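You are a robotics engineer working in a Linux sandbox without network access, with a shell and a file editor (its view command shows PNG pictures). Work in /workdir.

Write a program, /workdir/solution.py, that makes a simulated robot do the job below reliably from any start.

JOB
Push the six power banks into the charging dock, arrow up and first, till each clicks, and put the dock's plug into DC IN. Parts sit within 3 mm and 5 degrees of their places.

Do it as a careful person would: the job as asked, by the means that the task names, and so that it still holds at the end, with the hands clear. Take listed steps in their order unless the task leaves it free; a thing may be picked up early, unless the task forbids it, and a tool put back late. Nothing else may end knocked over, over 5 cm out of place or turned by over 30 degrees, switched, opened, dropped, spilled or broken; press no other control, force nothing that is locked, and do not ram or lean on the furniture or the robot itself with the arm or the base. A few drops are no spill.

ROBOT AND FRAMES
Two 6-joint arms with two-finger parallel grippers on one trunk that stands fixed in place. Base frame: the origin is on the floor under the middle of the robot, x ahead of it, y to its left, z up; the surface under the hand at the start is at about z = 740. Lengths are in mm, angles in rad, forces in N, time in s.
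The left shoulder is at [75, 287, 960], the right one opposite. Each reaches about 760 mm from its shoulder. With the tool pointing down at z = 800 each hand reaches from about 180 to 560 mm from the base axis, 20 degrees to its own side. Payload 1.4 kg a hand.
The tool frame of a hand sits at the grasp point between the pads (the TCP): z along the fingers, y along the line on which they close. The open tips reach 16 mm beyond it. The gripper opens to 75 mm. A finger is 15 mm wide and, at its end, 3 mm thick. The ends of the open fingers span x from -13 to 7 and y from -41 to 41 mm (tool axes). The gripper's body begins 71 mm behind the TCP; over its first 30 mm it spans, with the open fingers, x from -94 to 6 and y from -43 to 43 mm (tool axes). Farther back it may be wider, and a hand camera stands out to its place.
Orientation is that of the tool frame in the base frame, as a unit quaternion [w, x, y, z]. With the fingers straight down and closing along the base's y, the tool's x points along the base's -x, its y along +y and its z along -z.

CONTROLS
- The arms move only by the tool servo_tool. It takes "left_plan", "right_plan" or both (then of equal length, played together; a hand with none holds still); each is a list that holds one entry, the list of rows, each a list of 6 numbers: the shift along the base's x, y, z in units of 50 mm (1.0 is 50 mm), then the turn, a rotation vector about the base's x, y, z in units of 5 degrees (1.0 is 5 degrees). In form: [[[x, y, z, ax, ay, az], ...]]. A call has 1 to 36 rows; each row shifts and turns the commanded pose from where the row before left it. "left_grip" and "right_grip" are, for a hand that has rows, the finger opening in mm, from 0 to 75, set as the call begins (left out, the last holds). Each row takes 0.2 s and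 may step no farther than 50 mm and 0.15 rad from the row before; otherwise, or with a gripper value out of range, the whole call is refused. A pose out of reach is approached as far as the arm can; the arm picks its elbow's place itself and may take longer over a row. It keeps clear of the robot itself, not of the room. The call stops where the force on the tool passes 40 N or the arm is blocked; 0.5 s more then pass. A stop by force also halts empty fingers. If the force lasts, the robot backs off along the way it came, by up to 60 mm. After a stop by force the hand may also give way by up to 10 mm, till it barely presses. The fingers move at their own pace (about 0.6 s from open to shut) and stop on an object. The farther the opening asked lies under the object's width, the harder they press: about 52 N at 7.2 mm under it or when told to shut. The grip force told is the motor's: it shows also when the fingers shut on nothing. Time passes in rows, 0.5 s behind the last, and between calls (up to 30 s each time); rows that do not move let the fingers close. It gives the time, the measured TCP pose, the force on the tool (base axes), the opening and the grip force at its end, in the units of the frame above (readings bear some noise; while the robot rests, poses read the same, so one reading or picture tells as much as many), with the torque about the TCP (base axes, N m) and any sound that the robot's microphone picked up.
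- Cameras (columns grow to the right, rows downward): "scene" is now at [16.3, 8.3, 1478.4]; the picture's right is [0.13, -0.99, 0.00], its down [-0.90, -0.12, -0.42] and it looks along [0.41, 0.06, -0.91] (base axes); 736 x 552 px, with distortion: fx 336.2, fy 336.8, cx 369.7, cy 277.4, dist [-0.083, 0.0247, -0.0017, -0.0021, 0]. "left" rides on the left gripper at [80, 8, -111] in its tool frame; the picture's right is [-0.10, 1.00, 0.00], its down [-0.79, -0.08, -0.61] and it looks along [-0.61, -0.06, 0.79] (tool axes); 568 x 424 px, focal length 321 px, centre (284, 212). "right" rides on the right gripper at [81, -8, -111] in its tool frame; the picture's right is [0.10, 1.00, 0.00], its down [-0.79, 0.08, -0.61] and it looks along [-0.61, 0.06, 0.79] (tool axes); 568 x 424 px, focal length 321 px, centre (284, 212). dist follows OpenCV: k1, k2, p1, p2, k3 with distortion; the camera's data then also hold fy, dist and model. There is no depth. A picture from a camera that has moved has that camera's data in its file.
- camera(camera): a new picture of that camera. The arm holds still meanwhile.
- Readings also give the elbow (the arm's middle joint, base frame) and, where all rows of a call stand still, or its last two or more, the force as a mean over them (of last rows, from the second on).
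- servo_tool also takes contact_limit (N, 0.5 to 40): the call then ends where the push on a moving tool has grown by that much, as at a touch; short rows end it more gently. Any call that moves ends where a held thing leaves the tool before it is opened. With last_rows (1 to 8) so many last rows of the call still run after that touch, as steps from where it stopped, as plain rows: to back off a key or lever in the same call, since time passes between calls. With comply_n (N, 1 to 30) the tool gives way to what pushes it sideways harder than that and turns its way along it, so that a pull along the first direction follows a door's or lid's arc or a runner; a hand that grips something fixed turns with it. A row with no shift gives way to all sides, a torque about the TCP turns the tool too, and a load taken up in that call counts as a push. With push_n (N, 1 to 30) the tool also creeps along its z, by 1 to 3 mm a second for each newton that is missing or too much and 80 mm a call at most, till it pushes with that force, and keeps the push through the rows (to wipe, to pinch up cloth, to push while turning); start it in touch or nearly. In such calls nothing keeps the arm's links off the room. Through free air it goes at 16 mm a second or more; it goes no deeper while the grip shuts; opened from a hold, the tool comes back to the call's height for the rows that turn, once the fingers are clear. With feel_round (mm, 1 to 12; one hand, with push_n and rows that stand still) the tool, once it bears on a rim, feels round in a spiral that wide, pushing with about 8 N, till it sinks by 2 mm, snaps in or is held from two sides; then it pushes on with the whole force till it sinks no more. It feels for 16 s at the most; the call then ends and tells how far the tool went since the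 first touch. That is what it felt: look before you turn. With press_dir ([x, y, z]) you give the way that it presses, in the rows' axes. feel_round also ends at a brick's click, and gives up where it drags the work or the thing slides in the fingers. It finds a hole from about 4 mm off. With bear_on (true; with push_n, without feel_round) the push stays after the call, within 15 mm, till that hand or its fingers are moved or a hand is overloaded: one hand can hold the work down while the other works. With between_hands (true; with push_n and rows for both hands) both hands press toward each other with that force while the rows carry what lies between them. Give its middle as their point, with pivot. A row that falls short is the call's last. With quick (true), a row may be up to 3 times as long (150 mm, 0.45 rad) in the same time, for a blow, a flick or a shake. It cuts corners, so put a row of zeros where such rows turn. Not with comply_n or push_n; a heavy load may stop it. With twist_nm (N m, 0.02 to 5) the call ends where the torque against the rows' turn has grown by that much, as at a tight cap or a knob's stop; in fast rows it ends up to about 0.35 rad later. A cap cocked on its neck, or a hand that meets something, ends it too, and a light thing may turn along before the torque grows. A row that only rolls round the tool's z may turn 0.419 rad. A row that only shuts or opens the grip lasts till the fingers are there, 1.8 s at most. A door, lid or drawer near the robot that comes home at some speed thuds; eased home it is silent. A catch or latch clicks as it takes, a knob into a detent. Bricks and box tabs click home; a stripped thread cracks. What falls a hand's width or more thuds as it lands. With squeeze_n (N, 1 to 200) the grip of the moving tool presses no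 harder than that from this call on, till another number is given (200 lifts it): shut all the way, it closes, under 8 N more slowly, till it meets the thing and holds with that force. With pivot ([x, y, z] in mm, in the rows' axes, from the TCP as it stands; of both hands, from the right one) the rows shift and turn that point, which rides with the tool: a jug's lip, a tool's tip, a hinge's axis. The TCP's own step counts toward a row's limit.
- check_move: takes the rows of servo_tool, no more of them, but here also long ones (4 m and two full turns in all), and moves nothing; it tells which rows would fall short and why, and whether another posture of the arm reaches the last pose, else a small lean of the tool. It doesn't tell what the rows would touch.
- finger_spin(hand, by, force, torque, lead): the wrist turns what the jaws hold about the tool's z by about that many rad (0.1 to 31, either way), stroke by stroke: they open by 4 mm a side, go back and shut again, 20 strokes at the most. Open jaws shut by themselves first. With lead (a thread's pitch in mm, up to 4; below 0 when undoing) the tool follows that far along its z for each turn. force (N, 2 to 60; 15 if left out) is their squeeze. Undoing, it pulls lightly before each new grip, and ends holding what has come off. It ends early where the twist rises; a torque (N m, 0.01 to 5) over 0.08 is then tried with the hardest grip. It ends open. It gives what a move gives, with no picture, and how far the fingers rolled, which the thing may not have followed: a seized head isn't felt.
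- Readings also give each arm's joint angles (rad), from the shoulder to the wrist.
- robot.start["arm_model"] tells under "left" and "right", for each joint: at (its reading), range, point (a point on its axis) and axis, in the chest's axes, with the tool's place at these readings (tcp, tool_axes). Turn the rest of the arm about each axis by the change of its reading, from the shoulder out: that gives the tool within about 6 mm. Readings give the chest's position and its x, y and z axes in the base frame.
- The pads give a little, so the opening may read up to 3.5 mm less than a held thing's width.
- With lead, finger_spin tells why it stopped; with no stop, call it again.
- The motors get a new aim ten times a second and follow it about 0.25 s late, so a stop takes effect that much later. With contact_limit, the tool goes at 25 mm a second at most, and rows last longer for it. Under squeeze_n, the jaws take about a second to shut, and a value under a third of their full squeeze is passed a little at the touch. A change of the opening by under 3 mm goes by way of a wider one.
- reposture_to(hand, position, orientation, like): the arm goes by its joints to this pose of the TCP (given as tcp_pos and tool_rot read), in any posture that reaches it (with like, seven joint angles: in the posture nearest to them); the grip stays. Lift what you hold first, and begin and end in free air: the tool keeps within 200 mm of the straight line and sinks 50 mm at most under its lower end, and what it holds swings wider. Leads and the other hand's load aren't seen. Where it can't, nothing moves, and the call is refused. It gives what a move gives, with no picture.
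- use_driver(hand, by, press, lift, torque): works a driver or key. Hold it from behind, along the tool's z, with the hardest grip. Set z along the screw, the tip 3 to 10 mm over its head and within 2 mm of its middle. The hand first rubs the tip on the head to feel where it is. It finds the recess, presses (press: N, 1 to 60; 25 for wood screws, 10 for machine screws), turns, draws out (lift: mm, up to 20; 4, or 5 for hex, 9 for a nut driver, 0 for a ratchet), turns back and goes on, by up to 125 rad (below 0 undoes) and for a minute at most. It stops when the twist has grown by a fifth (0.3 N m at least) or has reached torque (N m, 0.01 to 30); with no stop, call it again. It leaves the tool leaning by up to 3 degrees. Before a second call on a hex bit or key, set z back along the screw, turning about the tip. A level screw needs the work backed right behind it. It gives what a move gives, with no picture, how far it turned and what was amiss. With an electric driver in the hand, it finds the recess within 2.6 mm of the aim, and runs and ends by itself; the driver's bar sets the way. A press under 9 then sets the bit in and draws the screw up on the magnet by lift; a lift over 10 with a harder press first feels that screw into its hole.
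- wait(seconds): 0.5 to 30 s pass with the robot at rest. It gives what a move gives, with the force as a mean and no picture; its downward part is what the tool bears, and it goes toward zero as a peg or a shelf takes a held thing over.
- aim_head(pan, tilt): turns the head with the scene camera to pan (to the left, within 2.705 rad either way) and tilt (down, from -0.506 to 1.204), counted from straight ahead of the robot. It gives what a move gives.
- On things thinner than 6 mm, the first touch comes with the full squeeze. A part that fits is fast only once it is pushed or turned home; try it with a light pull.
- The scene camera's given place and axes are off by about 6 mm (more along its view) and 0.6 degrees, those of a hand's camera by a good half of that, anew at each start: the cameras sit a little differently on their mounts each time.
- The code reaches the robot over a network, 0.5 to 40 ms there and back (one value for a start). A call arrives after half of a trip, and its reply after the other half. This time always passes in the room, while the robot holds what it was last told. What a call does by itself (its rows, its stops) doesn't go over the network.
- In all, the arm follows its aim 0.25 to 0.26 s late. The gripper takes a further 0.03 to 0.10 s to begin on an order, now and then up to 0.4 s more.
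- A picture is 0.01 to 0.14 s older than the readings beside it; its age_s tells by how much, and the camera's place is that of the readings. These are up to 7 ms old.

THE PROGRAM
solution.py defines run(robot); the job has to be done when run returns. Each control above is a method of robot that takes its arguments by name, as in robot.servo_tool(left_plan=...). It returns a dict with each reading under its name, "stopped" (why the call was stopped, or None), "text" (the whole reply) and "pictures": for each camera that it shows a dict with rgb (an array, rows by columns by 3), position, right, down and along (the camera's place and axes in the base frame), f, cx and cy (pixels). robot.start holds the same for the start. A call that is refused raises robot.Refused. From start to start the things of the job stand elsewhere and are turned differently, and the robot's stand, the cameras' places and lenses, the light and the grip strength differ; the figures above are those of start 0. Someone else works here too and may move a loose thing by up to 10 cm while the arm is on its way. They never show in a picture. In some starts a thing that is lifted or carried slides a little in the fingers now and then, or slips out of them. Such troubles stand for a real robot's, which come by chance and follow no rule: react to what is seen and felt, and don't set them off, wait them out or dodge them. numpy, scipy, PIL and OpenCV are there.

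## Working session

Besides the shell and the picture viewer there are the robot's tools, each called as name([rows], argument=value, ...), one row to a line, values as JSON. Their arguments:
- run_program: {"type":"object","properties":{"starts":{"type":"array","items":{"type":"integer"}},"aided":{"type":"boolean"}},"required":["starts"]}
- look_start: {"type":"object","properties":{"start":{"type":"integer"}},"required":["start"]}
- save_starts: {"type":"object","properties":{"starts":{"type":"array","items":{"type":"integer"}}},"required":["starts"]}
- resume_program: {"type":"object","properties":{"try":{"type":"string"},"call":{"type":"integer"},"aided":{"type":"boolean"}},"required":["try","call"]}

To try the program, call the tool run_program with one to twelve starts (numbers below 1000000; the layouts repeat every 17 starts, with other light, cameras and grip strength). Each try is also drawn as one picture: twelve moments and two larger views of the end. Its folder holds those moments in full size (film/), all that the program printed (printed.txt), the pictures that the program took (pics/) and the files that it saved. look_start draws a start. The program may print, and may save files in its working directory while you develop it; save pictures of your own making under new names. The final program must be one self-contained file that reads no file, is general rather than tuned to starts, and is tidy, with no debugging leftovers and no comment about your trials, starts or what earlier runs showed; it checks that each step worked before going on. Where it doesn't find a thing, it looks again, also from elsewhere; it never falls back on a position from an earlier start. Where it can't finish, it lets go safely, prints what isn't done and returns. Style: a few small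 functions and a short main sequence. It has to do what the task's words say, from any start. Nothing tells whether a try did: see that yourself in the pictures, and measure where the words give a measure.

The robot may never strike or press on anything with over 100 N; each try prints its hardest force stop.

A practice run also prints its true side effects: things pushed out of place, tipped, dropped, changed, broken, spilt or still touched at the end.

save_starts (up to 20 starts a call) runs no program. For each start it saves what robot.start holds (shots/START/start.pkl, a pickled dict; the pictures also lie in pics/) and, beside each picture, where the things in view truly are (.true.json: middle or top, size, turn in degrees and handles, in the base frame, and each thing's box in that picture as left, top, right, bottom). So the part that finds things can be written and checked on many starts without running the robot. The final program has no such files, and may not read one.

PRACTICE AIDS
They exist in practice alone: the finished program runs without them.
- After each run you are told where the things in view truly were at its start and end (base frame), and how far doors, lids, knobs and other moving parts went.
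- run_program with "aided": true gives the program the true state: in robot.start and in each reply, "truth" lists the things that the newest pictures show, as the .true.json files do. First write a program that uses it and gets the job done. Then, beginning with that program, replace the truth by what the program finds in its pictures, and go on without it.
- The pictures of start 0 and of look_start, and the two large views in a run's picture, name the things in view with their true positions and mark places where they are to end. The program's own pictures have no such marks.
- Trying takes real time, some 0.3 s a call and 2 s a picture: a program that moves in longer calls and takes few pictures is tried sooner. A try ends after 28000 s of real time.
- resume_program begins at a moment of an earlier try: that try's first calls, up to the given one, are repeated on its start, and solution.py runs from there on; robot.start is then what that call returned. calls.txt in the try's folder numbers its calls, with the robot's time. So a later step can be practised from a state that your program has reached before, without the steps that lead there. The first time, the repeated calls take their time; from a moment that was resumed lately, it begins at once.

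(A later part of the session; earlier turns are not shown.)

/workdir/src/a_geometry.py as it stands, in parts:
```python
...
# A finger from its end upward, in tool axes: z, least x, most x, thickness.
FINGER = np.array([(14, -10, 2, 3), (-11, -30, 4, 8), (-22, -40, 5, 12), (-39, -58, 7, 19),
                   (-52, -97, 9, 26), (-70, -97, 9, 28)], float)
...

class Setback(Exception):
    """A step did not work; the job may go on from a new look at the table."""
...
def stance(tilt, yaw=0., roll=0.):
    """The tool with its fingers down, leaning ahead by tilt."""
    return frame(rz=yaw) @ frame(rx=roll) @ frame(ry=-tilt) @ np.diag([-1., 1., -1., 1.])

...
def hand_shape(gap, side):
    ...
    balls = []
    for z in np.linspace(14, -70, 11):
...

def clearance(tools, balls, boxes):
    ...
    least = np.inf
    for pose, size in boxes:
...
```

```bash
cd /workdir; python - <<'E'
p='src/a_geometry.py';s=open(p).read()
a=s.index("FINGER = np.array");b=s.index("class Setback")
s=s[:a]+'''FINGER = np.array([(16, -5.2, 5.6, 2.6), (10, -10.7, 5.6, 3.7), (-11, -28, 6.2, 7), (-22, -39, 7, 12),
                   (-39, -57, 8, 19), (-52, -96, 9, 26), (-70, -96, 9, 28)])

# nose: from the middle to the leading end; depth: how far that goes in; opening: of the fingers round it.
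Part = namedtuple("Part", "name size rounding nose depth opening")
BANK = Part("power bank", np.array([104., 52., 18.]), 2.5, 52., 65., 70.)
PLUG = Part("plug", np.array([28., 14., 14.]), 2.0, 24., 10., 32.)


'''+s[b:]
s=s.replace("for z in np.linspace(14, -70, 11):","for z in np.r_[FINGER[:, 0], 0, -30, -45]:")
a=s.index("def clearance")
s=s[:a]+'''def clearance(tools, balls, boxes):
    """For each tool pose, the least distance between balls that ride on it and boxes (pose, size)."""
    least = np.full(len(tools), np.inf)
    for pose, size in boxes:
        beyond = np.abs(put(inv(pose) @ tools, balls[:, :3])) - size / 2
        outside = np.maximum(beyond, 0)
        apart = np.sqrt(dot(outside, outside)) + np.minimum(beyond.max(-1), 0) - balls[:, 3]
        least = np.minimum(least, apart.min(-1))
    return least


'''
s=s.replace('''    return frame(rz=yaw) @ frame(rx=roll) @ frame(ry=-tilt)''','''    return frame(rz=yaw) @ frame(rx=roll) @ frame(ry=-tilt)''')
open(p,'w').write(s)
p='src/b_vision.py';s=open(p).read()
s=s.replace("part.rounding, part.dark)","part.rounding, part is PLUG)")
a=s.index("def match_fingers");b=s.index("def face_marks")
s=s[:a]+'''def match_fingertips(gap):
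    def match(view, pose, reach):
        points, pixels = [], []
        for side in (1, -1):
            corners = [(x, side * (gap / 2 + y), z) for z, least, most, thick in FINGER[:3]
                       for x in (most, least) for y in (0, thick)]
            outline = view.project(put(pose, corners))
            pattern = np.full((36, 44), 255, np.uint8)
            hull = cv2.convexHull(((outline - outline[0] + (22, 8)) * 16).astype(np.int32))
            cv2.fillConvexPoly(pattern, hull, 0, cv2.LINE_AA, 4)
            window = cv2.getRectSubPix(view.grey, (44 + 2 * reach, 36 + 2 * reach), outline[0] + (-0.5, 9.5))
            found = locate(np.minimum(window, 0.75), pattern.astype(np.float32), 0.9)
            if found is not None:
                points += [corners[0]] * 2
                pixels += [outline[0] + found] * 2
        return point_matches(points, pixels, 2, 0.7)
    return match


'''+s[b:]
s=s.replace('''# Points of a model, the picture''','''def locate(window, pattern, least):
    """How far from the window's middle the pattern lies, in columns and rows; None if it isn't there."""
    score = cv2.matchTemplate(window, pattern, cv2.TM_CCOEFF_NORMED)
    j, k = np.unravel_index(score.argmax(), score.shape)
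    if not (0 < j < len(score) - 1 and 0 < k < len(score) - 1 and score[j, k] > least):
        return None
    under = window[j:j + pattern.shape[0], k:k + pattern.shape[1]]
    if under.min() < 0 or under.std() < 0.03:
        return None
    return np.array([k + summit(*score[j, k - 1:k + 2]), j + summit(*score[j - 1:j + 2, k])]) - len(score) // 2


# Points of a model, the picture''')
s=s.replace('''def match_outline(''','''def point_matches(points, pixels, sought, noise):
    return Matches(np.reshape(points, (-1, 3)), np.tile(np.eye(2), (len(points) // 2, 1)),
                   np.reshape(pixels, (-1, 2)), 2 * sought, noise)


def match_outline(''')
a=s.index("        score = cv2.matchTemplate(cv2.GaussianBlur(patch");b=s.index("def spot_dock")
s=s[:a]+'''        found = locate(cv2.GaussianBlur(patch, (0, 0), blur), pattern, 0.75)
        if found is not None:
            points += [place] * 2
            pixels += [view.project(put(pose, place - np.r_[0, found] / 2))] * 2
    return point_matches(points, pixels, len(FACE_MARKS), 0.3)


def top_pattern(part):
    """Weights for a part seen from above, 2 mm a cell, with its nose toward growing columns."""
    x, y = np.meshgrid(*[np.arange(-72, 73, 2)] * 2)

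    def box(back, front, half):
        return (x >= back) & (x <= front) & (np.abs(y) <= half)

    if part is BANK:
        arrow = box(15, 27, 4) | (box(28, 42, 14) & (np.abs(y) < 42 - x))
        areas = [(1, box(-48, 48, 22) & ~arrow), (-0.5, arrow), (-0.4, box(-62, 62, 36) & ~box(-56, 56, 30))]
    else:
        areas = [(1, box(-12, 12, 4)), (0.4, box(-26, -16, 0)),
                 (-1, box(-24, 20, 16) & ~box(-24, 20, 10)), (-0.4, box(20, 30, 8))]
    return sum(weight * area / area.sum() for weight, area in areas)


def spot_parts(view, camera, part, hidden):
    """Rough poses of parts that lie on the table, best first; hidden are boxes that may look like one."""
    orange = np.clip(view.orange / 0.35, 0, 1)
    image = orange if part is BANK else np.maximum(np.clip(-np.log(view.grey + 0.01), 0, 1), orange)
    for pose, size in hidden:
        outline = view.project(put(inv(camera) @ pose, SIGNS * (size / 2 + 4)))
        cv2.fillConvexPoly(image, cv2.convexHull(outline.astype(np.int32)), float(part is PLUG))
    xs, ys = np.arange(100, 780, 2), np.arange(-560, 640, 2)
    ground = view.at(image, inv(camera), grid(xs, ys, [TABLE_Z + part.size[2] - 2]), float(part is PLUG))
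    ground, pattern = ground.reshape(len(xs), -1).T, top_pattern(part)
    turns = np.arange(0, 360, 6)
    scores = np.array([cv2.filter2D(ground, -1, cv2.warpAffine(
        pattern, cv2.getRotationMatrix2D((36, 36), -float(turn), 1), pattern.shape)) for turn in turns])
    best, poses = scores.max(0), []
    while best.max() > 0.5:
        j, k = np.unravel_index(best.argmax(), best.shape)
        DEBUG.append(dict(score=best.max()))  # DBG
        poses.append(frame(xs[k], ys[j], TABLE_Z + part.size[2] / 2, rz=turns[scores[:, j, k].argmax()]))
        footprint = put(poses[-1], SIGNS * (part.size / 2 + 20))[:, :2] - (xs[0], ys[0])
        cv2.fillConvexPoly(best, cv2.convexHull((footprint / 2).astype(np.int32)), 0)
    return poses


'''+s[b:]
open(p,'w').write(s)
E
cat > tmp/t11.py <<'E'
exec(open('tmp/t8.py').read().split("if __name__")[0])
L=pickle.load(open('tmp/lay.pkl','rb'))
for i in range(17):
    l=L[i];t=time.time();v=View('scene',l['pic']);D=spot_dock(v)
    B=Belief(D);S=B.sight(v,B.dock,match_label,(6,3));B.adopt(S,.4);cam=B.camera(v)(B.state)
    hid=[(B.dock()@frame(50,0,58),DOCK_SIZE)]
    print(i,'label',round(S.share,2),twist(inv(l['D'])@B.dock())[[0,1,2,5]],'heads',[int(heading(inv(l['D'])@b)) for b in l['B']])
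    for part,tr in ((BANK,l['B']),(PLUG,[l['plug']])):
        DEBUG.clear();P=spot_parts(v,cam,part,hid);sc=[d['score'] for d in DEBUG];o=[]
        for p,c in zip(P,sc):
            S=B.sight(v,lambda x:p,match_part(part),(3,2),(10,10,.5,.1,.1,6));q=p@S.pose
            b=min(tr,key=lambda b:norm(b[:3,3]-q[:3,3]));e=twist(inv(b)@q)
            o.append(f"{c:.2f}/{S.share:.2f}:{norm(e[:2]):.0f},{e[5]:.0f}"+(f"@{twist(inv(B.dock())@q)[:2].round()}" if norm(e[:2])>30 else ''))
        print('   ',' '.join(o))
print(time.time()-t)
E
python tmp/t11.py
```

```text
0 label 0.95 [-5.7   3.14  2.67 -0.  ] heads [13, -9, 40, -28, 77, -78]
    0.79/0.65:7,-0 0.73/0.78:6,-0 0.71/0.77:6,-0 0.65/0.81:8,0 0.64/0.81:6,1 0.61/0.00:47,-176@[ 51. 388.] 0.58/0.00:34,4@[131. 378.] 0.56/0.00:380,107@[365.  60.] 0.55/0.18:298,-107@[226. -97.] 0.53/0.00:350,-5@[ 254. -162.]
    1.22/0.50:297,-92@[-232. -444.] 1.21/0.50:793,87@[-233.  547.] 1.15/0.00:613,89@[377. 232.] 1.15/0.83:475,-36@[300. 115.] 0.99/0.88:11,-2 0.99/0.00:468,149@[359.  30.] 0.97/0.00:294,-169@[223. -82.] 0.93/0.00:512,65@[375.  84.] 0.92/0.00:312,-19@[ 274. -176.] 0.91/0.00:891,-115@[-193.  656.] 0.90/0.00:536,-115@[351. 150.] 0.90/0.67:334,-12@[244. -38.] 0.90/0.00:220,-1@[ 180. -174.] 0.89/0.00:276,155@[ 229. -144.] 0.87/0.67:568,23@[285. 249.] 0.85/0.00:418,65@[279.  54.] 0.84/0.00:538,-43@[373. 128.] 0.83/0.00:283,179@[ 225. -112.] 0.83/0.00:381,83@[213.  68.] 0.81/0.00:414,11@[251.  78.] 0.81/0.50:331,89@[266. -84.] 0.77/0.00:272,-55@[-234. -406.] 0.73/0.00:758,47@[-235.  510.] 0.73/0.00:426,-49@[-85. 202.] 0.71/0.00:643,65@[-111.  418.] 0.70/0.00:603,-25@[-35. 382.] 0.70/0.00:638,77@[141. 392.] 0.70/0.00:317,71@[-167.   68.] 0.70/0.00:442,101@[185. 162.] 0.69/0.00:265,113@[-91.  38.] 0.68/0.00:144,167@[ -94. -352.] 0.68/0.00:452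,41@[-113.  224.] 0.68/0.00:180,-169@[-69. -44.] 0.67/0.00:511,95@[ 75. 278.] 0.66/0.00:262,-97@[-185.   -6.] 0.66/0.00:120,89@[-146. -266.] 0.65/0.00:640,167@[ 57. 412.] 0.65/0.00:47,173@[ -82. -218.] 0.64/0.00:139,167@[ -58. -358.] 0.64/0.00:569,89@[361. 186.] 0.64/0.00:427,23@[149. 164.] 0.64/0.00:237,65@[ 187. -142.] 0.64/0.00:153,179@[  20. -364.] 0.64/0.00:223,-13@[ 126. -376.] 0.64/0.00:343,83@[-205.   78.] 0.64/0.00:358,95@[ -5. 136.] 0.64/0.00:252,-73@[ 187. -104.] 0.63/0.00:486,-169@[-13. 264.] 0.63/0.00:189,155@[  88. -364.] 0.63/0.00:407,137@[-175.  162.] 0.62/0.00:307,-43@[207. -34.] 0.62/0.00:87,-157@[-122. -230.] 0.62/0.00:384,-175@[ 282. -438.] 0.62/0.00:134,125@[-142. -302.] 0.61/0.00:269,167@[ 174. -390.] 0.61/0.00:373,77@[185.  80.] 0.61/0.00:144,-7@[ -16. -364.] 0.60/0.00:452,-85@[-13. 230.] 0.60/0.00:272,-67@[185. -62.] 0.60/0.00:299,167@[ 208. -396.] 0.60/0.00:602,-1@[127. 358.] 0.60/0.00:360,-91@[259. -14.] 0.60/0.00:602,-115@[ 41. 376.] 0.60/0.00:565,-115@[-49. 344.] 0.59/0.00:86,155@[   3. -144.] 0.59/0.00:612,-115@[-129.  384.] 0.59/0.00:265,95@[-49.  44.] 0.59/0.00:113,-169@[  70. -178.] 0.58/0.00:325,-67@[ 273. -120.] 0.58/0.00:378,-139@[-147.  140.] 0.56/0.00:879,-19@[-153.  650.] 0.56/0.00:872,-157@[-109.  648.] 0.56/0.00:244,-67@[-228. -370.] 0.56/0.00:738,179@[-273.  478.] 0.55/0.00:883,-157@[123. 648.] 0.55/0.00:332,179@[ 260. -374.] 0.55/0.00:216,-67@[-228. -318.] 0.54/0.00:870,-157@[-71. 648.] 0.54/0.00:710,65@[-229.  462.] 0.54/0.00:287,-55@[-280. -370.] 0.54/0.00:189,-85@[-35. -32.] 0.54/0.00:410,-91@[ 316. -432.] 0.54/0.00:434,-91@[ 344. -432.] 0.53/0.00:869,-157@[-33. 648.] 0.53/0.00:198,65@[-228. -264.] 0.53/0.00:895,-13@[171. 650.] 0.53/0.00:166,-25@[ 126. -180.] 0.53/0.00:477,11@[ 79. 242.] 0.53/0.00:513,-169@[213. 228.] 0.52/0.00:870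,-25@[  5. 648.] 0.52/0.00:346,-91@[ 252. -414.] 0.51/0.00:654,-67@[-229.  404.] 0.51/0.00:193,-67@[-228. -226.] 0.51/0.00:408,-67@[-229.  138.] 0.51/0.00:873,-157@[ 49. 648.] 0.51/0.00:478,-67@[-229.  216.] 0.50/0.00:578,-67@[-229.  324.] 0.50/0.00:240,65@[-229.  -78.]
1 label 0.95 [-2.3   0.56  0.72  0.11] heads [25, 3, 9, -2, 79, -64]
    0.65/0.66:3,-0 0.65/0.70:3,0 0.63/0.60:3,1 0.63/0.37:48,-180@[ -2. 336.] 0.60/0.30:46,-180@[ 49. 223.] 0.60/0.18:36,-1@[ 82. 342.] 0.60/0.35:37,1@[124. 258.] 0.60/0.18:29,-89 0.59/0.18:27,-90 0.52/0.25:299,27@[271.  -0.]
    1.20/0.00:472,-41@[384.  17.] 1.20/1.00:6,-4 0.93/0.00:469,7@[-253. -641.] 0.92/0.00:611,43@[-86. 368.] 0.89/0.00:80,-11@[ -53. -168.] 0.89/0.00:119,25@[-126. -199.] 0.87/0.00:433,85@[209. 134.] 0.86/0.00:275,7@[ 244. -143.] 0.84/0.00:410,49@[341. -33.] 0.84/0.00:379,163@[276.   6.] 0.81/0.00:353,-161@[-131.   95.] 0.79/0.00:212,127@[-197. -131.] 0.79/0.00:282,1@[-295. -259.] 0.78/0.00:115,-95@[ -91. -152.] 0.78/0.00:388,115@[-144.  128.] 0.77/0.00:513,-53@[140. 252.] 0.76/0.00:192,115@[-160. -114.] 0.76/0.00:357,-71@[-43. 118.] 0.76/0.00:152,-65@[-163. -207.] 0.76/0.00:176,91@[-78. -74.] 0.76/0.00:106,-41@[  82. -192.] 0.75/0.25:285,7@[-294. -289.] 0.74/0.00:375,103@[ -9. 137.] 0.74/0.00:42,169@[ -56. -230.] 0.74/0.00:408,1@[318.  -2.] 0.74/0.00:484,-95@[-94. 240.] 0.73/0.00:602,97@[ 90. 355.] 0.73/0.00:145,169@[ -96. -357.] 0.73/0.00:585,103@[ -9. 347.] 0.73/0.00:107,-95@[  -7. -131.] 0.72/0.00:509,1@[ -0. 270.] 0.72/0.00:392,13@[-54. 152.] 0.72/0.00:516,-179@[-85. 273.] 0.71/0.00:116,-131@[-128. -260.] 0.70/0.00:450,-155@[274. 108.] 0.69/0.00:134,13@[  19. -368.] 0.68/0.00:566,7@[ 86. 320.] 0.68/0.00:84,-167@[ -98. -236.] 0.67/0.00:533,25@[116. 278.] 0.66/0.00:476,-89@[  4. 238.] 0.65/0.00:131,1@[ -25. -369.]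 0.65/0.00:551,-167@[ -3. 313.] 0.64/0.00:606,-179@[-154.  351.] 0.64/0.00:297,-23@[ 252. -105.] 0.64/0.00:136,-5@[ -63. -364.] 0.64/0.00:138,121@[-135. -303.] 0.63/0.62:324,-65@[-288. -411.] 0.62/0.00:349,73@[211.  29.] 0.62/0.00:363,7@[-293. -471.] 0.61/0.00:399,73@[211.  91.] 0.61/0.00:594,-17@[-116.  347.] 0.60/0.00:155,91@[-34. -85.] 0.60/0.00:434,-65@[-284.  102.] 0.60/0.30:466,74@[-283.  142.] 0.60/0.00:179,-17@[ 161. -198.] 0.59/0.00:335,73@[243. -23.] 0.59/0.00:320,73@[211. -10.] 0.58/0.00:90,-41@[  49. -174.] 0.58/0.00:401,-65@[-285.   58.] 0.58/0.00:422,163@[169. 143.] 0.57/0.00:473,115@[ 38. 232.] 0.57/0.00:623,49@[-208.  354.] 0.57/0.00:510,-173@[315. 152.] 0.57/0.00:572,25@[-130.  322.] 0.56/0.00:88,175@[  17. -155.] 0.56/0.00:273,-65@[-286. -222.] 0.56/0.00:301,73@[-287. -367.] 0.56/0.00:281,73@[-286. -169.] 0.56/0.00:334,-65@[-286.  -44.] 0.56/0.00:283,73@[-286. -316.] 0.55/0.00:300,-65@[-286. -112.] 0.55/0.00:358,-65@[-285.   -5.] 0.55/0.00:386,73@[-287. -511.] 0.55/0.00:437,73@[-286. -580.] 0.55/0.00:640,115@[-98. 397.] 0.54/0.00:135,-41@[-130. -169.] 0.54/0.00:502,-113@[-245.  207.] 0.54/0.00:472,25@[-292. -620.] 0.53/0.00:102,-65@[ -41. -140.] 0.53/0.00:346,-143@[-86. 101.] 0.52/0.00:267,-107@[-11.  29.] 0.52/0.00:181,-83@[-181. -169.] 0.52/0.00:306,-107@[-11.  68.] 0.51/0.00:146,109@[ -88. -113.] 0.51/0.00:446,-155@[ 59. 202.] 0.51/0.00:211,115@[-10. -27.] 0.51/0.38:143,-131@[ 122. -193.]
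2 label 0.92 [ 5.41  0.76 -0.55 -0.46] heads [7, -43, 31, 5, 104, -88]
    0.70/0.55:6,-1 0.68/0.66:3,-2 0.67/0.62:7,0 0.65/0.46:3,0 0.63/0.23:38,179@[-35. 196.] 0.60/0.42:45,-0@[ 48. 206.] 0.60/0.00:30,86@[ -1. 414.] 0.58/0.29:33,-92@[  9. 353.] 0.58/0.33:287,171@[238.  35.] 0.56/0.00:335,-157@[257. -18.]
    1.21/0.88:4,-3 0.94/0.00:405,-171@[234.  50.] 0.89/0.00:256,-87@[ 198. -186.] 0.88/0.00:624,87@[-104.  385.] 0.87/0.00:525,177@[231. 206.] 0.87/0.00:477,111@[-139.  233.] 0.87/0.00:253,-69@[-111.    9.] 0.86/0.00:368,153@[239. -12.] 0.86/0.00:75,-3@[-116. -197.] 0.84/0.00:385,177@[235.  20.] 0.83/0.00:333,111@[-172.   75.] 0.83/0.00:110,-93@[-152. -189.] 0.83/0.00:249,-165@[-145.   -5.] 0.82/0.00:333,99@[-132.   87.] 0.82/0.00:588,-3@[-108.  349.] 0.81/0.00:620,-45@[ 52. 375.] 0.80/0.00:441,21@[-125.  199.] 0.80/0.00:666,135@[ -7. 428.] 0.80/0.00:634,177@[-190.  383.] 0.80/0.00:138,87@[-110. -111.] 0.79/0.00:162,93@[-152. -109.] 0.79/0.00:600,-93@[-196.  347.] 0.78/0.00:422,-147@[-197.  161.] 0.78/0.00:642,-141@[-39. 406.] 0.77/0.00:467,87@[ 55. 219.] 0.76/0.00:444,99@[-41. 208.] 0.75/0.00:108,153@[  -0. -142.] 0.74/0.50:239,-3@[-289. -267.] 0.73/0.00:675,-3@[-291.  396.] 0.72/0.00:39,177@[ -91. -232.] 0.72/0.00:461,-159@[-217.  195.] 0.71/0.00:376,-51@[267. -37.] 0.71/0.00:322,69@[201. -38.] 0.71/0.00:77,-159@[-129. -245.] 0.70/0.00:144,-177@[  84. -191.] 0.70/0.00:584,-141@[ 28. 343.] 0.70/0.00:133,177@[ -78. -366.] 0.70/0.00:703,-3@[-289.  426.] 0.68/0.00:375,93@[ -8. 136.] 0.67/0.00:877,141@[-410.  565.] 0.67/0.00:135,-3@[ -22. -368.] 0.66/0.00:595,-135@[198. 304.] 0.66/0.00:437,-165@[234.  94.] 0.66/0.00:323,-81@[-369. -299.] 0.66/0.00:411,-171@[-29. 174.] 0.66/0.00:244,-3@[-289. -298.] 0.65/0.50:857,3@[-290.  588.] 0.65/0.00:291,165@[ 196. -388.] 0.64/0.00:160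,177@[  48. -361.] 0.64/0.00:895,-135@[-372.  599.] 0.64/0.00:944,99@[-357.  657.] 0.64/0.00:123,123@[-149. -313.] 0.63/0.00:133,-57@[-122. -349.] 0.63/0.00:280,-69@[-286. -390.] 0.63/0.00:890,-21@[-147.  649.] 0.63/0.00:243,159@[ 146. -376.] 0.63/0.00:327,-117@[-352. -367.] 0.62/0.00:896,-27@[-193.  649.] 0.62/0.00:887,-159@[-99. 650.] 0.62/0.00:887,-27@[-17. 650.] 0.61/0.00:354,-75@[199.  14.] 0.61/0.00:201,-27@[ 144. -192.] 0.61/0.00:886,-27@[-59. 650.] 0.60/0.00:903,-165@[-233.  648.] 0.60/0.00:441,21@[168. 146.] 0.60/0.00:437,153@[266.  63.] 0.60/0.00:892,-159@[ 47. 651.] 0.60/0.00:185,-3@[  84. -361.] 0.60/0.00:492,165@[219. 174.] 0.59/0.00:335,171@[ 256. -368.] 0.58/0.00:885,-3@[-292.  616.] 0.58/0.00:299,63@[201. -78.] 0.58/0.00:267,69@[ 200. -150.] 0.58/0.00:760,69@[-283.  488.] 0.57/0.00:247,-69@[-280. -140.] 0.57/0.00:260,63@[-286. -350.] 0.57/0.00:352,-141@[-403. -261.] 0.57/0.00:86,-69@[-106. -169.] 0.57/0.00:333,-117@[-10.  94.] 0.57/0.00:193,-117@[ -9. -48.] 0.57/0.00:401,69@[-282.   92.] 0.57/0.00:379,-81@[196.  50.] 0.56/0.00:295,81@[-120.   51.] 0.56/0.00:360,63@[-282.   42.] 0.56/0.00:316,63@[-281.  -18.] 0.56/0.00:633,21@[-154.  389.] 0.55/0.00:900,-21@[ 97. 651.] 0.55/0.00:277,-99@[-161.   19.] 0.55/0.00:478,-177@[-169.  227.] 0.54/0.00:655,-171@[224. 358.] 0.54/0.00:453,63@[-283.  154.] 0.54/0.00:232,63@[-282. -202.] 0.54/0.00:426,-129@[-165.  175.] 0.54/0.00:311,153@[-349. -331.] 0.53/0.00:639,63@[-282.  360.] 0.53/0.00:642,-27@[ 27. 401.] 0.53/0.00:486,69@[-283.  192.] 0.53/0.00:266,63@[-280. -100.] 0.53/0.00:133,111@[-156. -153.] 0.52/0.00:589,-159@[-168.  341.] 0.52/0.00:825,63@[-284.  556.] 0.52/0.00:264,-117@[-7. 24.] 0.52/0.00:110,165@[  30. -163.] 0.51/0.00:136,-117@[  -8. -108.] 0.51/0.00:339,177@[-342. -412.] 0.50/0.00:580,-69@[-284.  296.]
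3 label 0.78 [15.38  3.41 -0.56  0.89] heads [-5, -10, 5, 15, 57, -83]
    0.70/0.54:10,3 0.70/0.62:12,1 0.68/0.61:14,-0 0.67/0.50:16,1 0.63/0.54:11,4 0.62/0.23:31,-175@[  5. 372.] 0.59/0.00:383,-84@[358. 109.] 0.58/0.26:45,-2@[ 80. 359.] 0.57/0.00:455,120@[347. -45.] 0.50/0.00:242,168@[207. 123.]
    1.19/0.83:13,-1 1.06/0.83:519,-30@[282. 179.] 1.05/0.00:623,71@[358. 253.] 1.00/0.00:926,-109@[-233.  650.] 0.97/0.00:479,143@[326.  91.] 0.96/0.00:867,101@[-230.  590.] 0.91/0.83:635,23@[288. 312.] 0.91/0.50:256,-80@[-225. -391.] 0.90/0.00:578,-115@[338. 211.] 0.90/0.00:388,137@[334. -73.] 0.89/0.00:271,-67@[ 218. -105.] 0.87/0.00:831,161@[-310.  527.] 0.87/0.00:205,-1@[ 183. -185.] 0.86/0.00:318,-151@[-321. -325.] 0.86/0.00:453,71@[251. 120.] 0.85/0.00:540,173@[353. 149.] 0.85/0.00:573,-37@[357. 189.] 0.84/0.00:88,5@[ -71. -184.] 0.84/0.00:428,71@[355. -27.] 0.83/0.00:325,83@[217. -17.] 0.82/0.00:526,5@[ 57. 273.] 0.82/0.00:630,77@[ 94. 372.] 0.82/0.00:638,83@[  2. 389.] 0.82/0.00:446,5@[-50. 196.] 0.81/0.00:447,17@[179. 155.] 0.80/0.00:386,107@[ -5. 137.] 0.79/0.67:461,16@[228. 145.] 0.79/0.00:416,-73@[-43. 166.] 0.77/0.00:284,65@[-57.  32.] 0.77/0.00:106,161@[  -1. -143.] 0.77/0.00:364,-103@[214.  37.] 0.77/0.00:569,-61@[-127.  309.] 0.76/0.00:508,155@[341. 117.] 0.76/0.00:523,95@[-31. 274.] 0.76/0.00:313,71@[-92.  54.] 0.76/0.00:594,5@[ 81. 338.] 0.75/0.00:163,95@[-74. -98.] 0.75/0.00:492,-85@[ 60. 239.] 0.75/0.00:602,-175@[ -2. 353.] 0.73/0.00:487,-175@[-30. 238.] 0.73/0.00:604,29@[-143.  341.] 0.72/0.00:136,179@[ -74. -370.] 0.72/0.00:109,-163@[  77. -186.] 0.71/0.00:118,-85@[-107. -179.] 0.71/0.00:232,-109@[-99. -33.] 0.71/0.00:23,-175 0.69/0.00:127,17@[  22. -371.] 0.69/0.00:422,-85@[-137.  155.] 0.68/0.00:528,-133@[180. 243.] 0.68/0.00:184,-175@[-110.  -93.] 0.68/0.00:272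,179@[ 216. -397.] 0.67/0.00:126,-175@[ -18. -375.] 0.67/0.00:339,-43@[ 272. -434.] 0.67/0.00:137,-61@[-109. -345.] 0.67/0.00:899,-151@[ 91. 644.] 0.67/0.00:226,-13@[ 166. -387.] 0.66/0.00:269,-121@[-135.   -9.] 0.66/0.00:150,167@[  85. -364.] 0.66/0.00:184,173@[ 122. -374.] 0.66/0.00:432,29@[141. 156.] 0.66/0.00:99,65@[-110. -261.] 0.66/0.00:456,-175@[-133.  191.] 0.65/0.50:892,-12@[ 25. 643.] 0.65/0.00:61,29@[ -72. -240.] 0.64/0.00:892,-13@[-17. 644.] 0.64/0.00:294,71@[218. -65.] 0.63/0.75:266,-79@[-259. -347.] 0.63/0.00:302,179@[ 262. -374.] 0.62/0.00:892,-19@[-63. 642.] 0.62/0.00:125,113@[-123. -307.] 0.62/0.00:169,-19@[ 145. -187.] 0.61/0.00:896,-151@[-103.  643.] 0.61/0.00:911,-151@[-203.  642.] 0.61/0.62:839,81@[-256.  554.] 0.61/0.00:959,95@[-224.  686.] 0.60/0.00:416,47@[238.  84.] 0.60/0.00:902,-13@[-149.  643.] 0.60/0.00:140,-109@[  -8. -109.] 0.59/0.00:819,83@[-224.  542.] 0.59/0.00:237,-61@[-223. -356.] 0.58/0.00:903,-7@[129. 644.] 0.58/0.00:380,-19@[ 316. -441.] 0.57/0.00:348,-109@[-8. 99.] 0.57/0.00:776,71@[-223.  498.] 0.57/0.00:184,-109@[ -8. -65.] 0.57/0.00:221,77@[-223. -316.] 0.57/0.00:266,-109@[-9. 17.] 0.56/0.00:224,-109@[ -9. -25.] 0.56/0.00:108,-61@[ -67. -156.] 0.56/0.00:720,77@[-223.  440.] 0.56/0.00:602,17@[235. 300.] 0.55/0.00:213,83@[-224. -262.] 0.54/0.00:306,-109@[-8. 57.] 0.54/0.00:95,179@[  33. -165.] 0.54/0.00:640,161@[ 66. 386.] 0.54/0.00:528,161@[ -3. 279.] 0.53/0.00:991,-127@[-214.  722.] 0.53/0.00:667,-67@[-224.  384.] 0.53/0.00:222,53@[ 187. -151.] 0.53/0.00:306,137@[ 250. -406.] 0.53/0.00:253,-97@[-77.  -4.] 0.52/0.00:909,-7@[165. 643.] 0.52/0.00:446,-67@[-223.  144.] 0.52/0.00:362,-85@[283. -38.] 0.52/0.00:404,77@[-224.   96.] 0.52/0.00:233,77@[-223. -150.] 0.52/0.00:337,77@[282. -84.] 0.51/0.00:216,-67@[-224. -206.] 0.51/0.00:524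,-67@[-224.  230.] 0.51/0.00:276,83@[-224.  -72.] 0.51/0.00:479,-61@[-223.  182.] 0.51/0.00:420,29@[ 99. 156.] 0.50/0.00:320,77@[-223.   -8.] 0.50/0.00:366,-67@[-224.   50.]
4 label 0.86 [10.86  2.36  0.79  0.24] heads [-10, -17, 6, -5, 83, -85]
    0.76/0.51:10,0 0.73/0.78:12,-1 0.71/0.77:12,-0 0.67/0.74:12,0 0.63/0.19:35,-178@[ 24. 248.] 0.61/0.56:10,1 0.60/0.21:340,-106@[253. -96.] 0.59/0.33:49,2@[106. 235.] 0.55/0.31:386,-2@[ 275. -166.] 0.55/0.00:353,-80@[311.  -7.] 0.52/0.22:271,75@[268.  68.]
    1.15/0.00:878,82@[-274.  587.] 1.10/0.62:804,-151@[ 20. 558.] 1.09/0.38:290,-75@[-274. -332.] 1.07/0.00:297,-176@[250. -80.] 1.03/0.00:91,160@[ -15. -335.] 1.02/0.00:173,-176@[ -50. -411.] 0.99/0.00:924,-170@[-238.  647.] 0.97/0.62:39,166@[ -18. -213.] 0.96/0.00:429,82@[196. 138.] 0.96/0.00:266,160@[ 248. -142.] 0.93/0.00:279,160@[ 248. -112.] 0.90/0.00:417,178@[271.  74.] 0.90/0.50:346,-19@[283. -41.] 0.89/0.00:88,94@[  77. -293.] 0.89/0.00:196,4@[ 192. -192.] 0.84/0.62:330,-116@[230.  -6.] 0.79/0.00:602,4@[-119.  344.] 0.78/0.00:322,-176@[245. -32.] 0.78/0.00:217,-20@[ 219. -228.] 0.76/0.00:332,94@[296. -89.] 0.76/0.00:887,28@[266. 602.] 0.76/0.00:280,-86@[-169.  -26.] 0.76/0.00:646,70@[113. 391.] 0.75/0.00:289,-86@[-281. -295.] 0.75/0.00:568,-86@[-116.  310.] 0.74/0.00:1000,-104@[-361.  685.] 0.74/0.00:408,106@[-145.  134.] 0.73/0.00:366,-152@[-363. -239.] 0.73/0.00:339,88@[-159.   52.] 0.73/0.00:294,-26@[ 290. -180.] 0.71/0.00:253,76@[198. -84.] 0.71/0.00:68,-176@[ -65. -238.] 0.70/0.00:875,160@[-358.  551.] 0.70/0.00:506,76@[118. 246.] 0.70/0.00:316,76@[197.   4.] 0.70/0.00:388,76@[197.  90.] 0.69/0.00:213,-62@[ 198. -160.] 0.69/0.00:489,-140@[252. 176.] 0.68/0.00:630,-176@[-199.  350.] 0.68/0.00:372,-170@[-133.  100.] 0.68/0.00:863,46@[ 94. 613.] 0.68/0.00:105,-146@[-101.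 -256.] 0.67/0.00:219,-170@[-71. -40.] 0.67/0.00:149,154@[ -99. -354.] 0.66/0.00:1077,70@[-321.  781.] 0.66/0.00:136,-176@[ -33. -377.] 0.66/0.00:669,160@[ 31. 423.] 0.66/0.00:302,-176@[-205.  -28.] 0.66/0.00:305,106@[-87.  46.] 0.65/0.38:39,-26@[  42. -253.] 0.65/0.00:366,94@[-203.   56.] 0.65/0.00:93,-170@[  80. -193.] 0.65/0.00:863,-8@[232. 586.] 0.65/0.00:599,-98@[-209.  314.] 0.65/0.00:846,118@[-282.  551.] 0.65/0.00:1022,70@[-167.  762.] 0.64/0.00:386,160@[257.  46.] 0.64/0.00:952,-134@[-223.  678.] 0.64/0.00:285,-68@[197. -36.] 0.64/0.00:369,-74@[-47. 119.] 0.63/0.00:354,70@[197.  50.] 0.63/0.00:514,172@[ 30. 267.] 0.63/0.00:229,76@[ 196. -122.] 0.63/0.00:982,-134@[-201.  714.] 0.63/0.00:385,100@[ -6. 139.] 0.62/0.00:253,-38@[ 249. -308.] 0.62/0.00:635,-110@[ 11. 389.] 0.62/0.00:2,-164 0.62/0.00:82,-158@[  85. -253.] 0.62/0.00:611,-20@[ 93. 359.] 0.62/0.00:103,160@[  -0. -143.] 0.60/0.00:146,-176@[ -69. -372.] 0.60/0.00:481,-110@[ 16. 235.] 0.59/0.00:818,-110@[ 50. 571.] 0.59/0.00:856,160@[-320.  547.] 0.59/0.00:133,-98@[-119. -298.] 0.59/0.00:470,-2@[106. 213.] 0.59/0.00:425,28@[168. 146.] 0.59/0.00:114,28@[ 109. -289.] 0.58/0.00:101,-2@[  21. -345.] 0.58/0.00:905,-152@[-160.  644.] 0.58/0.00:913,-14@[-202.  644.] 0.58/0.00:831,-152@[120. 576.] 0.58/0.00:286,-20@[-283. -257.] 0.58/0.00:874,172@[136. 618.] 0.57/0.00:217,-86@[-35. -33.] 0.57/0.00:897,-152@[-108.  644.] 0.57/0.00:402,16@[-60. 151.] 0.56/0.00:840,-2@[156. 580.] 0.56/0.00:549,-170@[284. 226.] 0.56/0.00:133,148@[   9. -379.] 0.56/0.00:581,-62@[-274.  265.] 0.56/0.00:438,70@[309.  67.] 0.56/0.00:851,-152@[192. 584.] 0.55/0.00:110,130@[  75. -329.] 0.54/0.00:892,-152@[-70. 644.] 0.54/0.00:893,-20@[ 66. 645.] 0.54/0.00:118,-134@[ 121. -250.] 0.54/0.00:230,-20@[ 231. -274.] 0.54/0.00:658,-62@[-273.  351.]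 0.54/0.00:332,-116@[-329. -229.] 0.54/0.00:541,-68@[-274.  219.] 0.54/0.00:723,70@[-273.  423.] 0.54/0.00:809,-62@[-272.  515.] 0.54/0.00:297,100@[-43.  47.] 0.53/0.00:1040,-92@[-337.  737.] 0.53/0.00:281,-68@[-274. -203.] 0.53/0.00:889,-20@[ -6. 643.] 0.53/0.00:618,-62@[-274.  307.] 0.52/0.00:51,16@[  46. -217.] 0.52/0.00:296,-62@[-274. -143.] 0.52/0.00:902,-140@[124. 648.] 0.52/0.00:770,70@[-273.  473.] 0.52/0.00:322,70@[-274.  -81.] 0.52/0.00:948,-86@[284. 660.] 0.51/0.00:820,-152@[ 82. 571.] 0.50/0.00:509,-68@[-274.  181.] 0.50/0.00:473,-68@[-274.  137.] 0.50/0.00:150,178@[ 151. -220.]
< truncated lines 16-42 >
....76/0.00:488,-114@[-37. 253.] 0.76/0.00:449,180@[-359. -524.] 0.76/0.00:372,96@[-10. 137.] 0.76/0.00:506,-66@[-435. -519.] 0.75/0.00:643,144@[-203.  380.] 0.75/0.00:654,0@[-293.  358.] 0.75/0.00:497,66@[ 65. 256.] 0.75/0.00:100,-96@[  -9. -135.] 0.74/0.00:323,-108@[-232.    6.] 0.74/0.00:49,180@[ -62. -217.] 0.74/0.00:520,168@[-19. 285.] 0.74/0.00:350,78@[-176.   77.] 0.73/0.00:128,0@[  -8. -363.] 0.73/0.00:493,54@[-167.  235.] 0.73/0.38:858,88@[-391.  537.] 0.73/0.00:577,-90@[ 37. 340.] 0.72/0.00:581,-102@[-59. 345.] 0.72/0.00:282,-12@[-288. -310.] 0.72/0.00:453,-138@[-220.  170.] 0.71/0.00:208,114@[-101.  -45.] 0.71/0.00:284,180@[ 220. -391.] 0.71/0.00:400,0@[-293. -524.] 0.71/0.00:556,-114@[-153.  305.] 0.70/0.00:96,-156@[-112. -231.] 0.70/0.00:290,-96@[-189.   -2.] 0.70/0.00:215,-156@[-137.  -57.] 0.69/0.00:127,168@[ -44. -359.] 0.69/0.00:501,48@[-449. -487.] 0.69/0.00:418,-126@[-188.  146.] 0.69/0.00:143,0@[  52. -360.] 0.69/0.00:139,162@[ -98. -347.] 0.69/0.00:836,6@[-298.  552.] 0.68/0.50:614,155@[-230.  341.] 0.68/0.00:436,180@[-369. -490.] 0.67/0.00:127,-114@[-138. -269.] 0.67/0.00:430,120@[-385. -457.] 0.66/0.50:292,0@[-289. -340.] 0.65/0.00:888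,-156@[ 59. 650.] 0.65/0.00:862,0@[-298.  580.] 0.65/0.00:462,-24@[ 45. 224.] 0.65/0.00:165,156@[  90. -360.] 0.64/0.00:806,-156@[-424.  461.] 0.63/0.00:421,-66@[-282.   92.] 0.63/0.00:215,162@[ 146. -376.] 0.63/0.00:123,-168@[  91. -176.] 0.63/0.00:540,-72@[-285.  234.] 0.62/0.00:251,168@[ 184. -386.] 0.62/0.00:884,-18@[-33. 649.] 0.62/0.00:429,162@[-422. -375.] 0.62/0.00:470,-72@[-284.  152.] 0.62/0.00:331,-66@[-281.  -36.] 0.61/0.00:364,66@[-282.   14.] 0.61/0.00:590,-66@[-283.  292.] 0.61/0.00:411,66@[206. 111.] 0.61/0.00:440,24@[174. 162.] 0.60/0.00:297,-66@[-281. -100.] 0.60/0.00:901,-156@[-207.  646.] 0.60/0.00:885,-24@[ 17. 650.] 0.60/0.00:391,66@[-282.   52.] 0.60/0.00:886,-18@[-85. 649.] 0.60/0.00:911,-24@[-251.  646.] 0.59/0.44:377,-11@[-290. -494.] 0.58/0.00:137,-66@[-126. -317.] 0.58/0.00:507,72@[-285.  196.] 0.58/0.00:396,90@[226.  79.] 0.58/0.00:268,-72@[-282. -268.] 0.58/0.00:892,-18@[-139.  649.] 0.58/0.00:264,66@[-280. -228.] 0.58/0.00:725,-66@[-286.  438.] 0.57/0.00:258,-90@[ 227. -149.] 0.56/0.00:276,-66@[-281. -156.] 0.56/0.00:897,-12@[119. 652.] 0.56/0.00:761,66@[-290.  476.] 0.54/0.00:175,-24@[ 149. -178.] 0.53/0.00:343,-66@[-285. -448.] 0.53/0.00:805,-66@[-290.  522.] 0.53/0.00:300,-66@[-284. -370.] 0.53/0.00:411,24@[ 92. 162.] 0.52/0.00:328,-66@[223.  -9.] 0.52/0.00:616,156@[-13. 381.] 0.51/0.00:918,-144@[-367.  614.] 0.51/0.00:825,156@[-388.  501.] 0.51/0.00:300,90@[227. -59.] 0.50/0.00:617,-12@[-169.  363.] 0.50/0.00:955,-138@[-351.  660.]
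14 label 0.9 [ 4.08  2.97  0.44 -0.03] heads [-8, -5, -14, 17, 78, -100]
    0.72/0.69:4,0 0.69/0.80:6,0 0.68/0.66:4,-1 0.68/0.69:4,1 0.62/0.23:43,-176@[ -1. 243.] 0.61/0.00:43,-175@[ 91. 358.] 0.59/0.31:42,0@[ 82. 234.] 0.59/0.25:43,3@[177. 356.] 0.52/0.19:318,-15@[ 211. -129.] 0.51/0.00:315,-154@[240.  -9.] 0.50/0.25:266,-118@[217.  36.]
    1.17/0.88:3,0 0.94/0.00:499,7@[194. 161.] 0.89/0.00:273,-23@[ 223. -185.] 0.87/0.50:334,68@[243. -95.] 0.84/0.00:445,175@[242.  67.] 0.84/0.00:694,25@[-121.  404.] 0.84/0.00:109,-17@[ -95. -196.] 0.83/0.40:371,-174@[-341. -489.] 0.81/0.50:366,-113@[244. -43.] 0.80/0.00:36,-179@[ -67. -278.] 0.80/0.00:74,-179@[-105. -278.] 0.80/0.00:447,67@[-120.  154.] 0.79/0.00:141,-101@[-131. -184.] 0.79/0.00:662,-65@[-105.  374.] 0.77/0.00:263,-95@[-92. -28.] 0.77/0.00:284,-113@[-136.  -20.] 0.77/0.00:176,73@[ -75. -114.] 0.76/0.00:123,-179@[ -99. -386.] 0.76/0.00:352,91@[-120.   56.] 0.76/0.00:152,-101@[  -7. -134.] 0.76/0.00:200,91@[-119. -104.] 0.76/0.00:335,79@[-76.  48.] 0.75/0.00:421,97@[ -8. 136.] 0.74/0.00:418,-23@[-136.  120.] 0.73/0.00:543,91@[ -4. 258.] 0.72/0.50:334,1@[-296. -488.] 0.72/0.00:111,-137@[-141. -300.] 0.71/0.00:693,1@[183. 375.] 0.71/0.00:103,7@[ -55. -384.] 0.71/0.00:102,-179@[  27. -368.] 0.71/0.00:259,175@[ 203. -395.] 0.70/0.00:551,-5@[ 88. 254.] 0.70/0.00:219,-23@[ 163. -183.] 0.70/0.00:507,-179@[ -4. 222.] 0.70/0.00:357,-71@[-367. -405.] 0.70/0.00:642,-155@[-189.  338.] 0.69/0.40:259,1@[-289. -305.] 0.69/0.50:293,-65@[-284. -433.] 0.68/0.00:525,-143@[238. 167.] 0.68/0.00:97,7@[ -19. -380.] 0.68/0.00:133,7@[  75. -364.] 0.67/0.00:326,-59@[ 263. -425.] 0.67/0.00:675,115@[-205.  368.] 0.66/0.00:129,127@[-145. -344.] 0.65/0.00:678,-179@[ 97. 382.] 0.65/0.50:692,1@[-289.  358.] 0.65/0.00:662,-89@[185. 341.] 0.65/0.00:384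,-137@[-405. -371.] 0.65/0.00:993,-113@[-324.  665.] 0.65/0.00:848,73@[-367.  495.] 0.65/0.00:494,67@[-210.  176.] 0.63/0.50:883,90@[-346.  540.] 0.63/0.00:219,169@[ 163. -387.] 0.63/0.00:431,67@[204.  77.] 0.63/0.00:640,-101@[ 85. 346.] 0.63/0.00:170,-11@[ 115. -372.] 0.62/0.00:938,-155@[ 77. 648.] 0.62/0.00:162,-161@[  93. -180.] 0.61/0.00:835,139@[-403.  463.] 0.60/0.00:945,-161@[-195.  646.] 0.60/0.00:933,-155@[-105.  646.] 0.60/0.00:870,1@[-295.  545.] 0.60/0.00:938,-23@[-153.  646.] 0.60/0.00:719,1@[-289.  387.] 0.59/0.00:280,-53@[-289. -391.] 0.59/0.00:518,-89@[ 90. 220.] 0.59/0.00:930,-155@[-55. 646.] 0.59/0.00:955,-17@[-247.  647.] 0.59/0.00:353,-137@[-344. -449.] 0.59/0.00:302,169@[ 259. -371.] 0.58/0.00:299,-65@[ 235. -149.] 0.57/0.00:932,-17@[-17. 648.] 0.56/0.00:933,-17@[ 21. 648.] 0.56/0.00:461,-179@[-216.  138.] 0.56/0.00:484,25@[154. 163.] 0.55/0.00:321,25@[217. -81.] 0.55/0.00:898,1@[-295.  575.] 0.54/0.00:946,-155@[121. 650.] 0.53/0.00:123,-77@[ -81. -172.] 0.53/0.40:263,1@[-289. -336.] 0.53/0.00:787,67@[-285.  461.] 0.53/0.00:472,73@[204. 125.] 0.52/0.00:837,67@[-287.  513.] 0.52/0.00:687,-179@[-183.  386.] 0.51/0.00:551,157@[ 24. 264.] 0.51/0.00:171,103@[-129. -144.] 0.51/0.00:139,-179@[  17. -154.] 0.51/0.00:271,-113@[-10. -14.] 0.50/0.00:423,73@[-282.   57.] 0.50/0.00:316,97@[-130.   16.] 0.50/0.00:340,-65@[-280.  -53.] 0.50/0.00:217,115@[-10. -68.]
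15 label 0.82 [-3.01  8.45  0.42  0.65] heads [22, -44, 48, -36, 65, -103]
    0.65/0.61:9,0 0.63/0.33:48,-178@[ 13. 216.] 0.62/0.79:7,1 0.61/0.33:49,-179@[-117.  317.] 0.61/0.64:8,1 0.60/0.33:43,-88@[ 76. 352.] 0.60/0.39:36,-0@[ 89. 246.] 0.59/0.00:19,93 0.59/0.30:304,-81@[ 215. -122.] 0.58/0.30:28,2 0.54/0.35:331,11@[ 235. -192.]
    1.15/0.83:10,2 0.98/0.00:438,9@[184. 162.] 0.88/0.00:297,-15@[248. -67.] 0.87/0.00:372,-177@[243.  48.] 0.86/0.00:394,69@[301.  23.] 0.86/0.00:250,-9@[ 252. -203.] 0.84/0.00:285,3@[ 257. -107.] 0.84/0.00:416,-33@[-72. 171.] 0.83/0.00:526,-33@[-40. 287.] 0.83/0.00:114,-99@[ -81. -163.] 0.81/0.00:581,147@[-104.  333.] 0.78/0.00:374,105@[ -6. 136.] 0.78/0.00:397,9@[279.  49.] 0.78/0.00:307,69@[-81.  57.] 0.78/0.00:440,57@[-101.  189.] 0.77/0.00:466,117@[  3. 228.] 0.77/0.00:164,69@[-60. -87.] 0.76/0.00:640,141@[ 97. 395.] 0.76/0.00:597,-39@[154. 340.] 0.75/0.00:495,-117@[-59. 253.] 0.75/0.00:196,-87@[ 189. -170.] 0.74/0.00:509,117@[ 93. 263.] 0.74/0.00:365,-123@[-124.  103.] 0.74/0.00:105,-93@[  -5. -134.] 0.74/0.00:43,-177@[ -36. -226.] 0.74/0.00:412,69@[194. 128.] 0.73/0.00:154,-111@[-123. -153.] 0.73/0.00:368,69@[193.  78.] 0.73/0.00:924,117@[-291.  637.] 0.73/0.00:330,69@[195.  32.] 0.72/0.00:562,-129@[-132.  308.] 0.72/0.00:256,-117@[-116.  -13.] 0.72/0.00:878,-111@[-301.  585.] 0.72/0.00:396,-123@[-297. -495.] 0.71/0.00:610,-135@[ 65. 369.] 0.70/0.00:392,147@[-154.  120.] 0.69/0.00:224,-21@[-86. -33.] 0.69/0.00:362,-69@[-320. -399.] 0.69/0.00:349,-75@[-280. -439.] 0.69/0.00:811,75@[-320.  506.] 0.69/0.00:455,-69@[326.  85.] 0.68/0.00:283,69@[-45.  41.] 0.68/0.00:829,81@[-280.  541.] 0.68/0.00:251,123@[ 221. -110.] 0.67/0.00:194,171@[-96. -73.] 0.67/0.00:216,177@[ 217. -196.] 0.66/0.00:558,-135@[128. 307.] 0.66/0.00:94,-165@[  77. -177.]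 0.66/0.00:151,159@[ -95. -351.] 0.65/0.00:448,-135@[230. 150.] 0.64/0.00:138,3@[  51. -368.] 0.64/0.50:315,158@[ 259. -425.] 0.64/0.00:326,-93@[268. -45.] 0.63/0.00:140,-9@[ -53. -365.] 0.63/0.00:893,-135@[107. 649.] 0.62/0.00:884,-153@[  3. 646.] 0.61/0.00:886,-153@[-45. 647.] 0.61/0.00:132,-171@[   9. -370.] 0.61/0.00:262,177@[ 214. -396.] 0.61/0.00:888,-21@[-85. 645.] 0.60/0.00:78,-171@[ -72. -227.] 0.60/0.00:137,105@[-122. -289.] 0.60/0.00:329,81@[-280. -403.] 0.60/0.00:910,-153@[-209.  646.] 0.60/0.00:898,-153@[-153.  646.] 0.60/0.00:790,75@[-278.  499.] 0.60/0.00:331,99@[221.  14.] 0.60/0.00:114,-141@[-108. -249.] 0.59/0.00:154,-21@[ 147. -177.] 0.59/0.00:884,-15@[ 41. 646.] 0.59/0.00:434,-153@[ 21. 196.] 0.58/0.00:263,-63@[ 261. -177.] 0.58/0.00:921,-21@[-251.  647.] 0.58/0.00:525,9@[291. 203.] 0.57/0.00:286,-177@[ 259. -371.] 0.57/0.00:229,171@[ 176. -390.] 0.57/0.00:311,-69@[-279. -365.] 0.57/0.00:360,27@[285. -11.] 0.57/0.00:418,27@[116. 165.] 0.57/0.00:274,-51@[212. -58.] 0.55/0.00:753,-69@[-279.  459.] 0.55/0.00:167,-9@[ 107. -371.] 0.55/0.00:478,-63@[107. 229.] 0.54/0.00:336,117@[-8. 98.] 0.54/0.00:351,-159@[ 294. -437.] 0.54/0.00:559,123@[-74. 315.] 0.54/0.00:243,-21@[188. -78.] 0.53/0.00:135,-81@[ -69. -125.] 0.53/0.00:897,-9@[155. 646.] 0.53/0.00:239,-87@[-63.  -9.] 0.53/0.00:391,27@[-84. 143.] 0.53/0.00:199,-111@[ -8. -40.] 0.52/0.00:236,-111@[-7. -2.] 0.52/0.00:295,-69@[-279. -319.] 0.52/0.00:710,75@[-279.  413.] 0.52/0.00:380,-111@[-355. -358.] 0.52/0.00:275,57@[ 261. -137.] 0.51/0.00:196,165@[ 141. -379.] 0.51/0.00:586,-69@[-278.  275.] 0.51/0.00:958,-153@[-278.  677.] 0.51/0.00:157,117@[ -6. -82.] 0.51/0.00:85,-177@[  21. -154.] 0.51/0.00:383,117@[-306. -461.] 0.51/0.00:408,27@[ 76. 163.] 0.51/0.00:622,117@[125. 373.] 0.50/0.00:484,-177@[ 25. 246.]
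16 label 0.7 [-1.19  5.45 -0.34  0.28] heads [-11, -6, 46, 6, 70, -100]
    0.67/0.38:5,-1 0.67/0.75:9,0 0.66/0.69:10,2 0.63/0.00:37,-86@[-182. -162.] 0.62/0.29:46,-173@[ 43. 222.] 0.61/0.27:48,-179@[-12. 331.] 0.59/0.21:34,-1@[ 68. 322.] 0.59/0.22:33,-0@[120. 209.] 0.58/0.00:250,131@[264.  31.]
    1.10/0.00:439,87@[-414. -531.] 0.96/0.00:402,-141@[-343. -560.] 0.96/0.00:458,63@[268.  45.] 0.92/0.00:939,63@[-287.  625.] 0.90/0.00:515,81@[204. 163.] 0.89/0.00:207,-171@[-121.  -89.] 0.88/0.00:338,-51@[-245. -561.] 0.87/0.00:146,-3@[  95. -281.] 0.85/0.00:222,-27@[ 171. -278.] 0.84/0.00:332,21@[-282. -523.] 0.83/0.00:314,-27@[ 263. -271.] 0.79/0.00:377,-99@[231. -35.] 0.78/0.00:547,177@[270. 159.] 0.78/0.00:310,-93@[-292. -479.] 0.76/0.00:639,-3@[ 74. 343.] 0.75/0.00:665,3@[-152.  374.] 0.74/0.00:368,-171@[-318. -537.] 0.74/0.00:185,-15@[ 109. -376.] 0.73/0.00:430,-69@[205.  61.] 0.70/0.00:635,177@[-10. 350.] 0.70/0.00:836,-123@[-332.  504.] 0.69/0.00:424,99@[ -7. 138.] 0.69/0.00:536,177@[ 47. 243.] 0.69/0.00:120,177@[-105. -391.] 0.69/0.00:537,69@[134. 220.] 0.67/0.00:660,3@[-290.  331.] 0.67/0.00:60,-21@[   8. -288.] 0.67/0.00:88,-159@[-140. -291.] 0.67/0.00:873,87@[-320.  548.] 0.66/0.00:435,-141@[-187.  130.] 0.66/0.00:479,45@[-130.  189.] 0.66/0.00:459,-39@[-102.  173.] 0.66/0.00:671,-177@[-232.  362.] 0.66/0.38:2,-172 0.66/0.00:606,-93@[ 75. 309.] 0.65/0.00:911,-129@[-303.  591.] 0.65/0.00:392,-69@[204.  13.] 0.64/0.00:598,-105@[-21. 314.] 0.64/0.00:838,-3@[-292.  519.] 0.64/0.00:402,-141@[-159.  104.] 0.64/0.00:460,75@[203.  99.] 0.64/0.00:104,3@[ -25. -384.] 0.64/0.50:246,-3@[-292. -334.] 0.64/0.00:630,-87@[-142.  339.] 0.63/0.00:107,3@[ -65. -390.] 0.63/0.00:190,87@[-184. -148.] 0.63/0.00:406,75@[240.  -1.] 0.62/0.00:126,135@[-152. -358.] 0.62/0.00:235,165@[-69. -49.]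 0.62/0.00:778,-165@[-373.  424.] 0.62/0.00:110,-117@[-151. -236.] 0.61/0.00:500,-117@[ 32. 209.] 0.61/0.00:140,177@[  60. -369.] 0.61/0.00:113,9@[   9. -378.] 0.61/0.00:686,-3@[-292.  359.] 0.60/0.62:760,63@[-288.  439.] 0.59/0.00:108,-21@[  56. -285.] 0.59/0.62:285,-70@[-292. -436.] 0.59/0.00:165,-117@[-104. -127.] 0.58/0.00:341,-69@[-379. -380.] 0.58/0.00:40,-69@[ -87. -265.] 0.57/0.00:329,51@[201. -73.] 0.57/0.00:156,81@[-142. -157.] 0.57/0.00:359,-81@[201. -29.] 0.57/0.00:327,153@[-351. -414.] 0.57/0.00:279,-51@[ 227. -261.] 0.57/0.00:634,-93@[-236.  323.] 0.56/0.00:96,111@[-117. -213.] 0.56/0.00:361,177@[243. -75.] 0.55/0.00:187,-45@[ 135. -266.] 0.55/0.00:254,-3@[-292. -365.] 0.54/0.00:96,153@[ -58. -188.] 0.53/0.00:150,171@[-193. -234.] 0.53/0.00:797,-159@[-333.  462.] 0.52/0.00:809,45@[-290.  489.] 0.52/0.00:515,-117@[257. 129.] 0.52/0.00:318,-69@[-325. -444.] 0.52/0.00:865,-27@[-292.  547.] 0.51/0.00:166,-159@[-190. -192.] 0.51/0.00:234,69@[-285. -269.] 0.50/0.00:365,-117@[-410. -349.]
7.664044141769409
```

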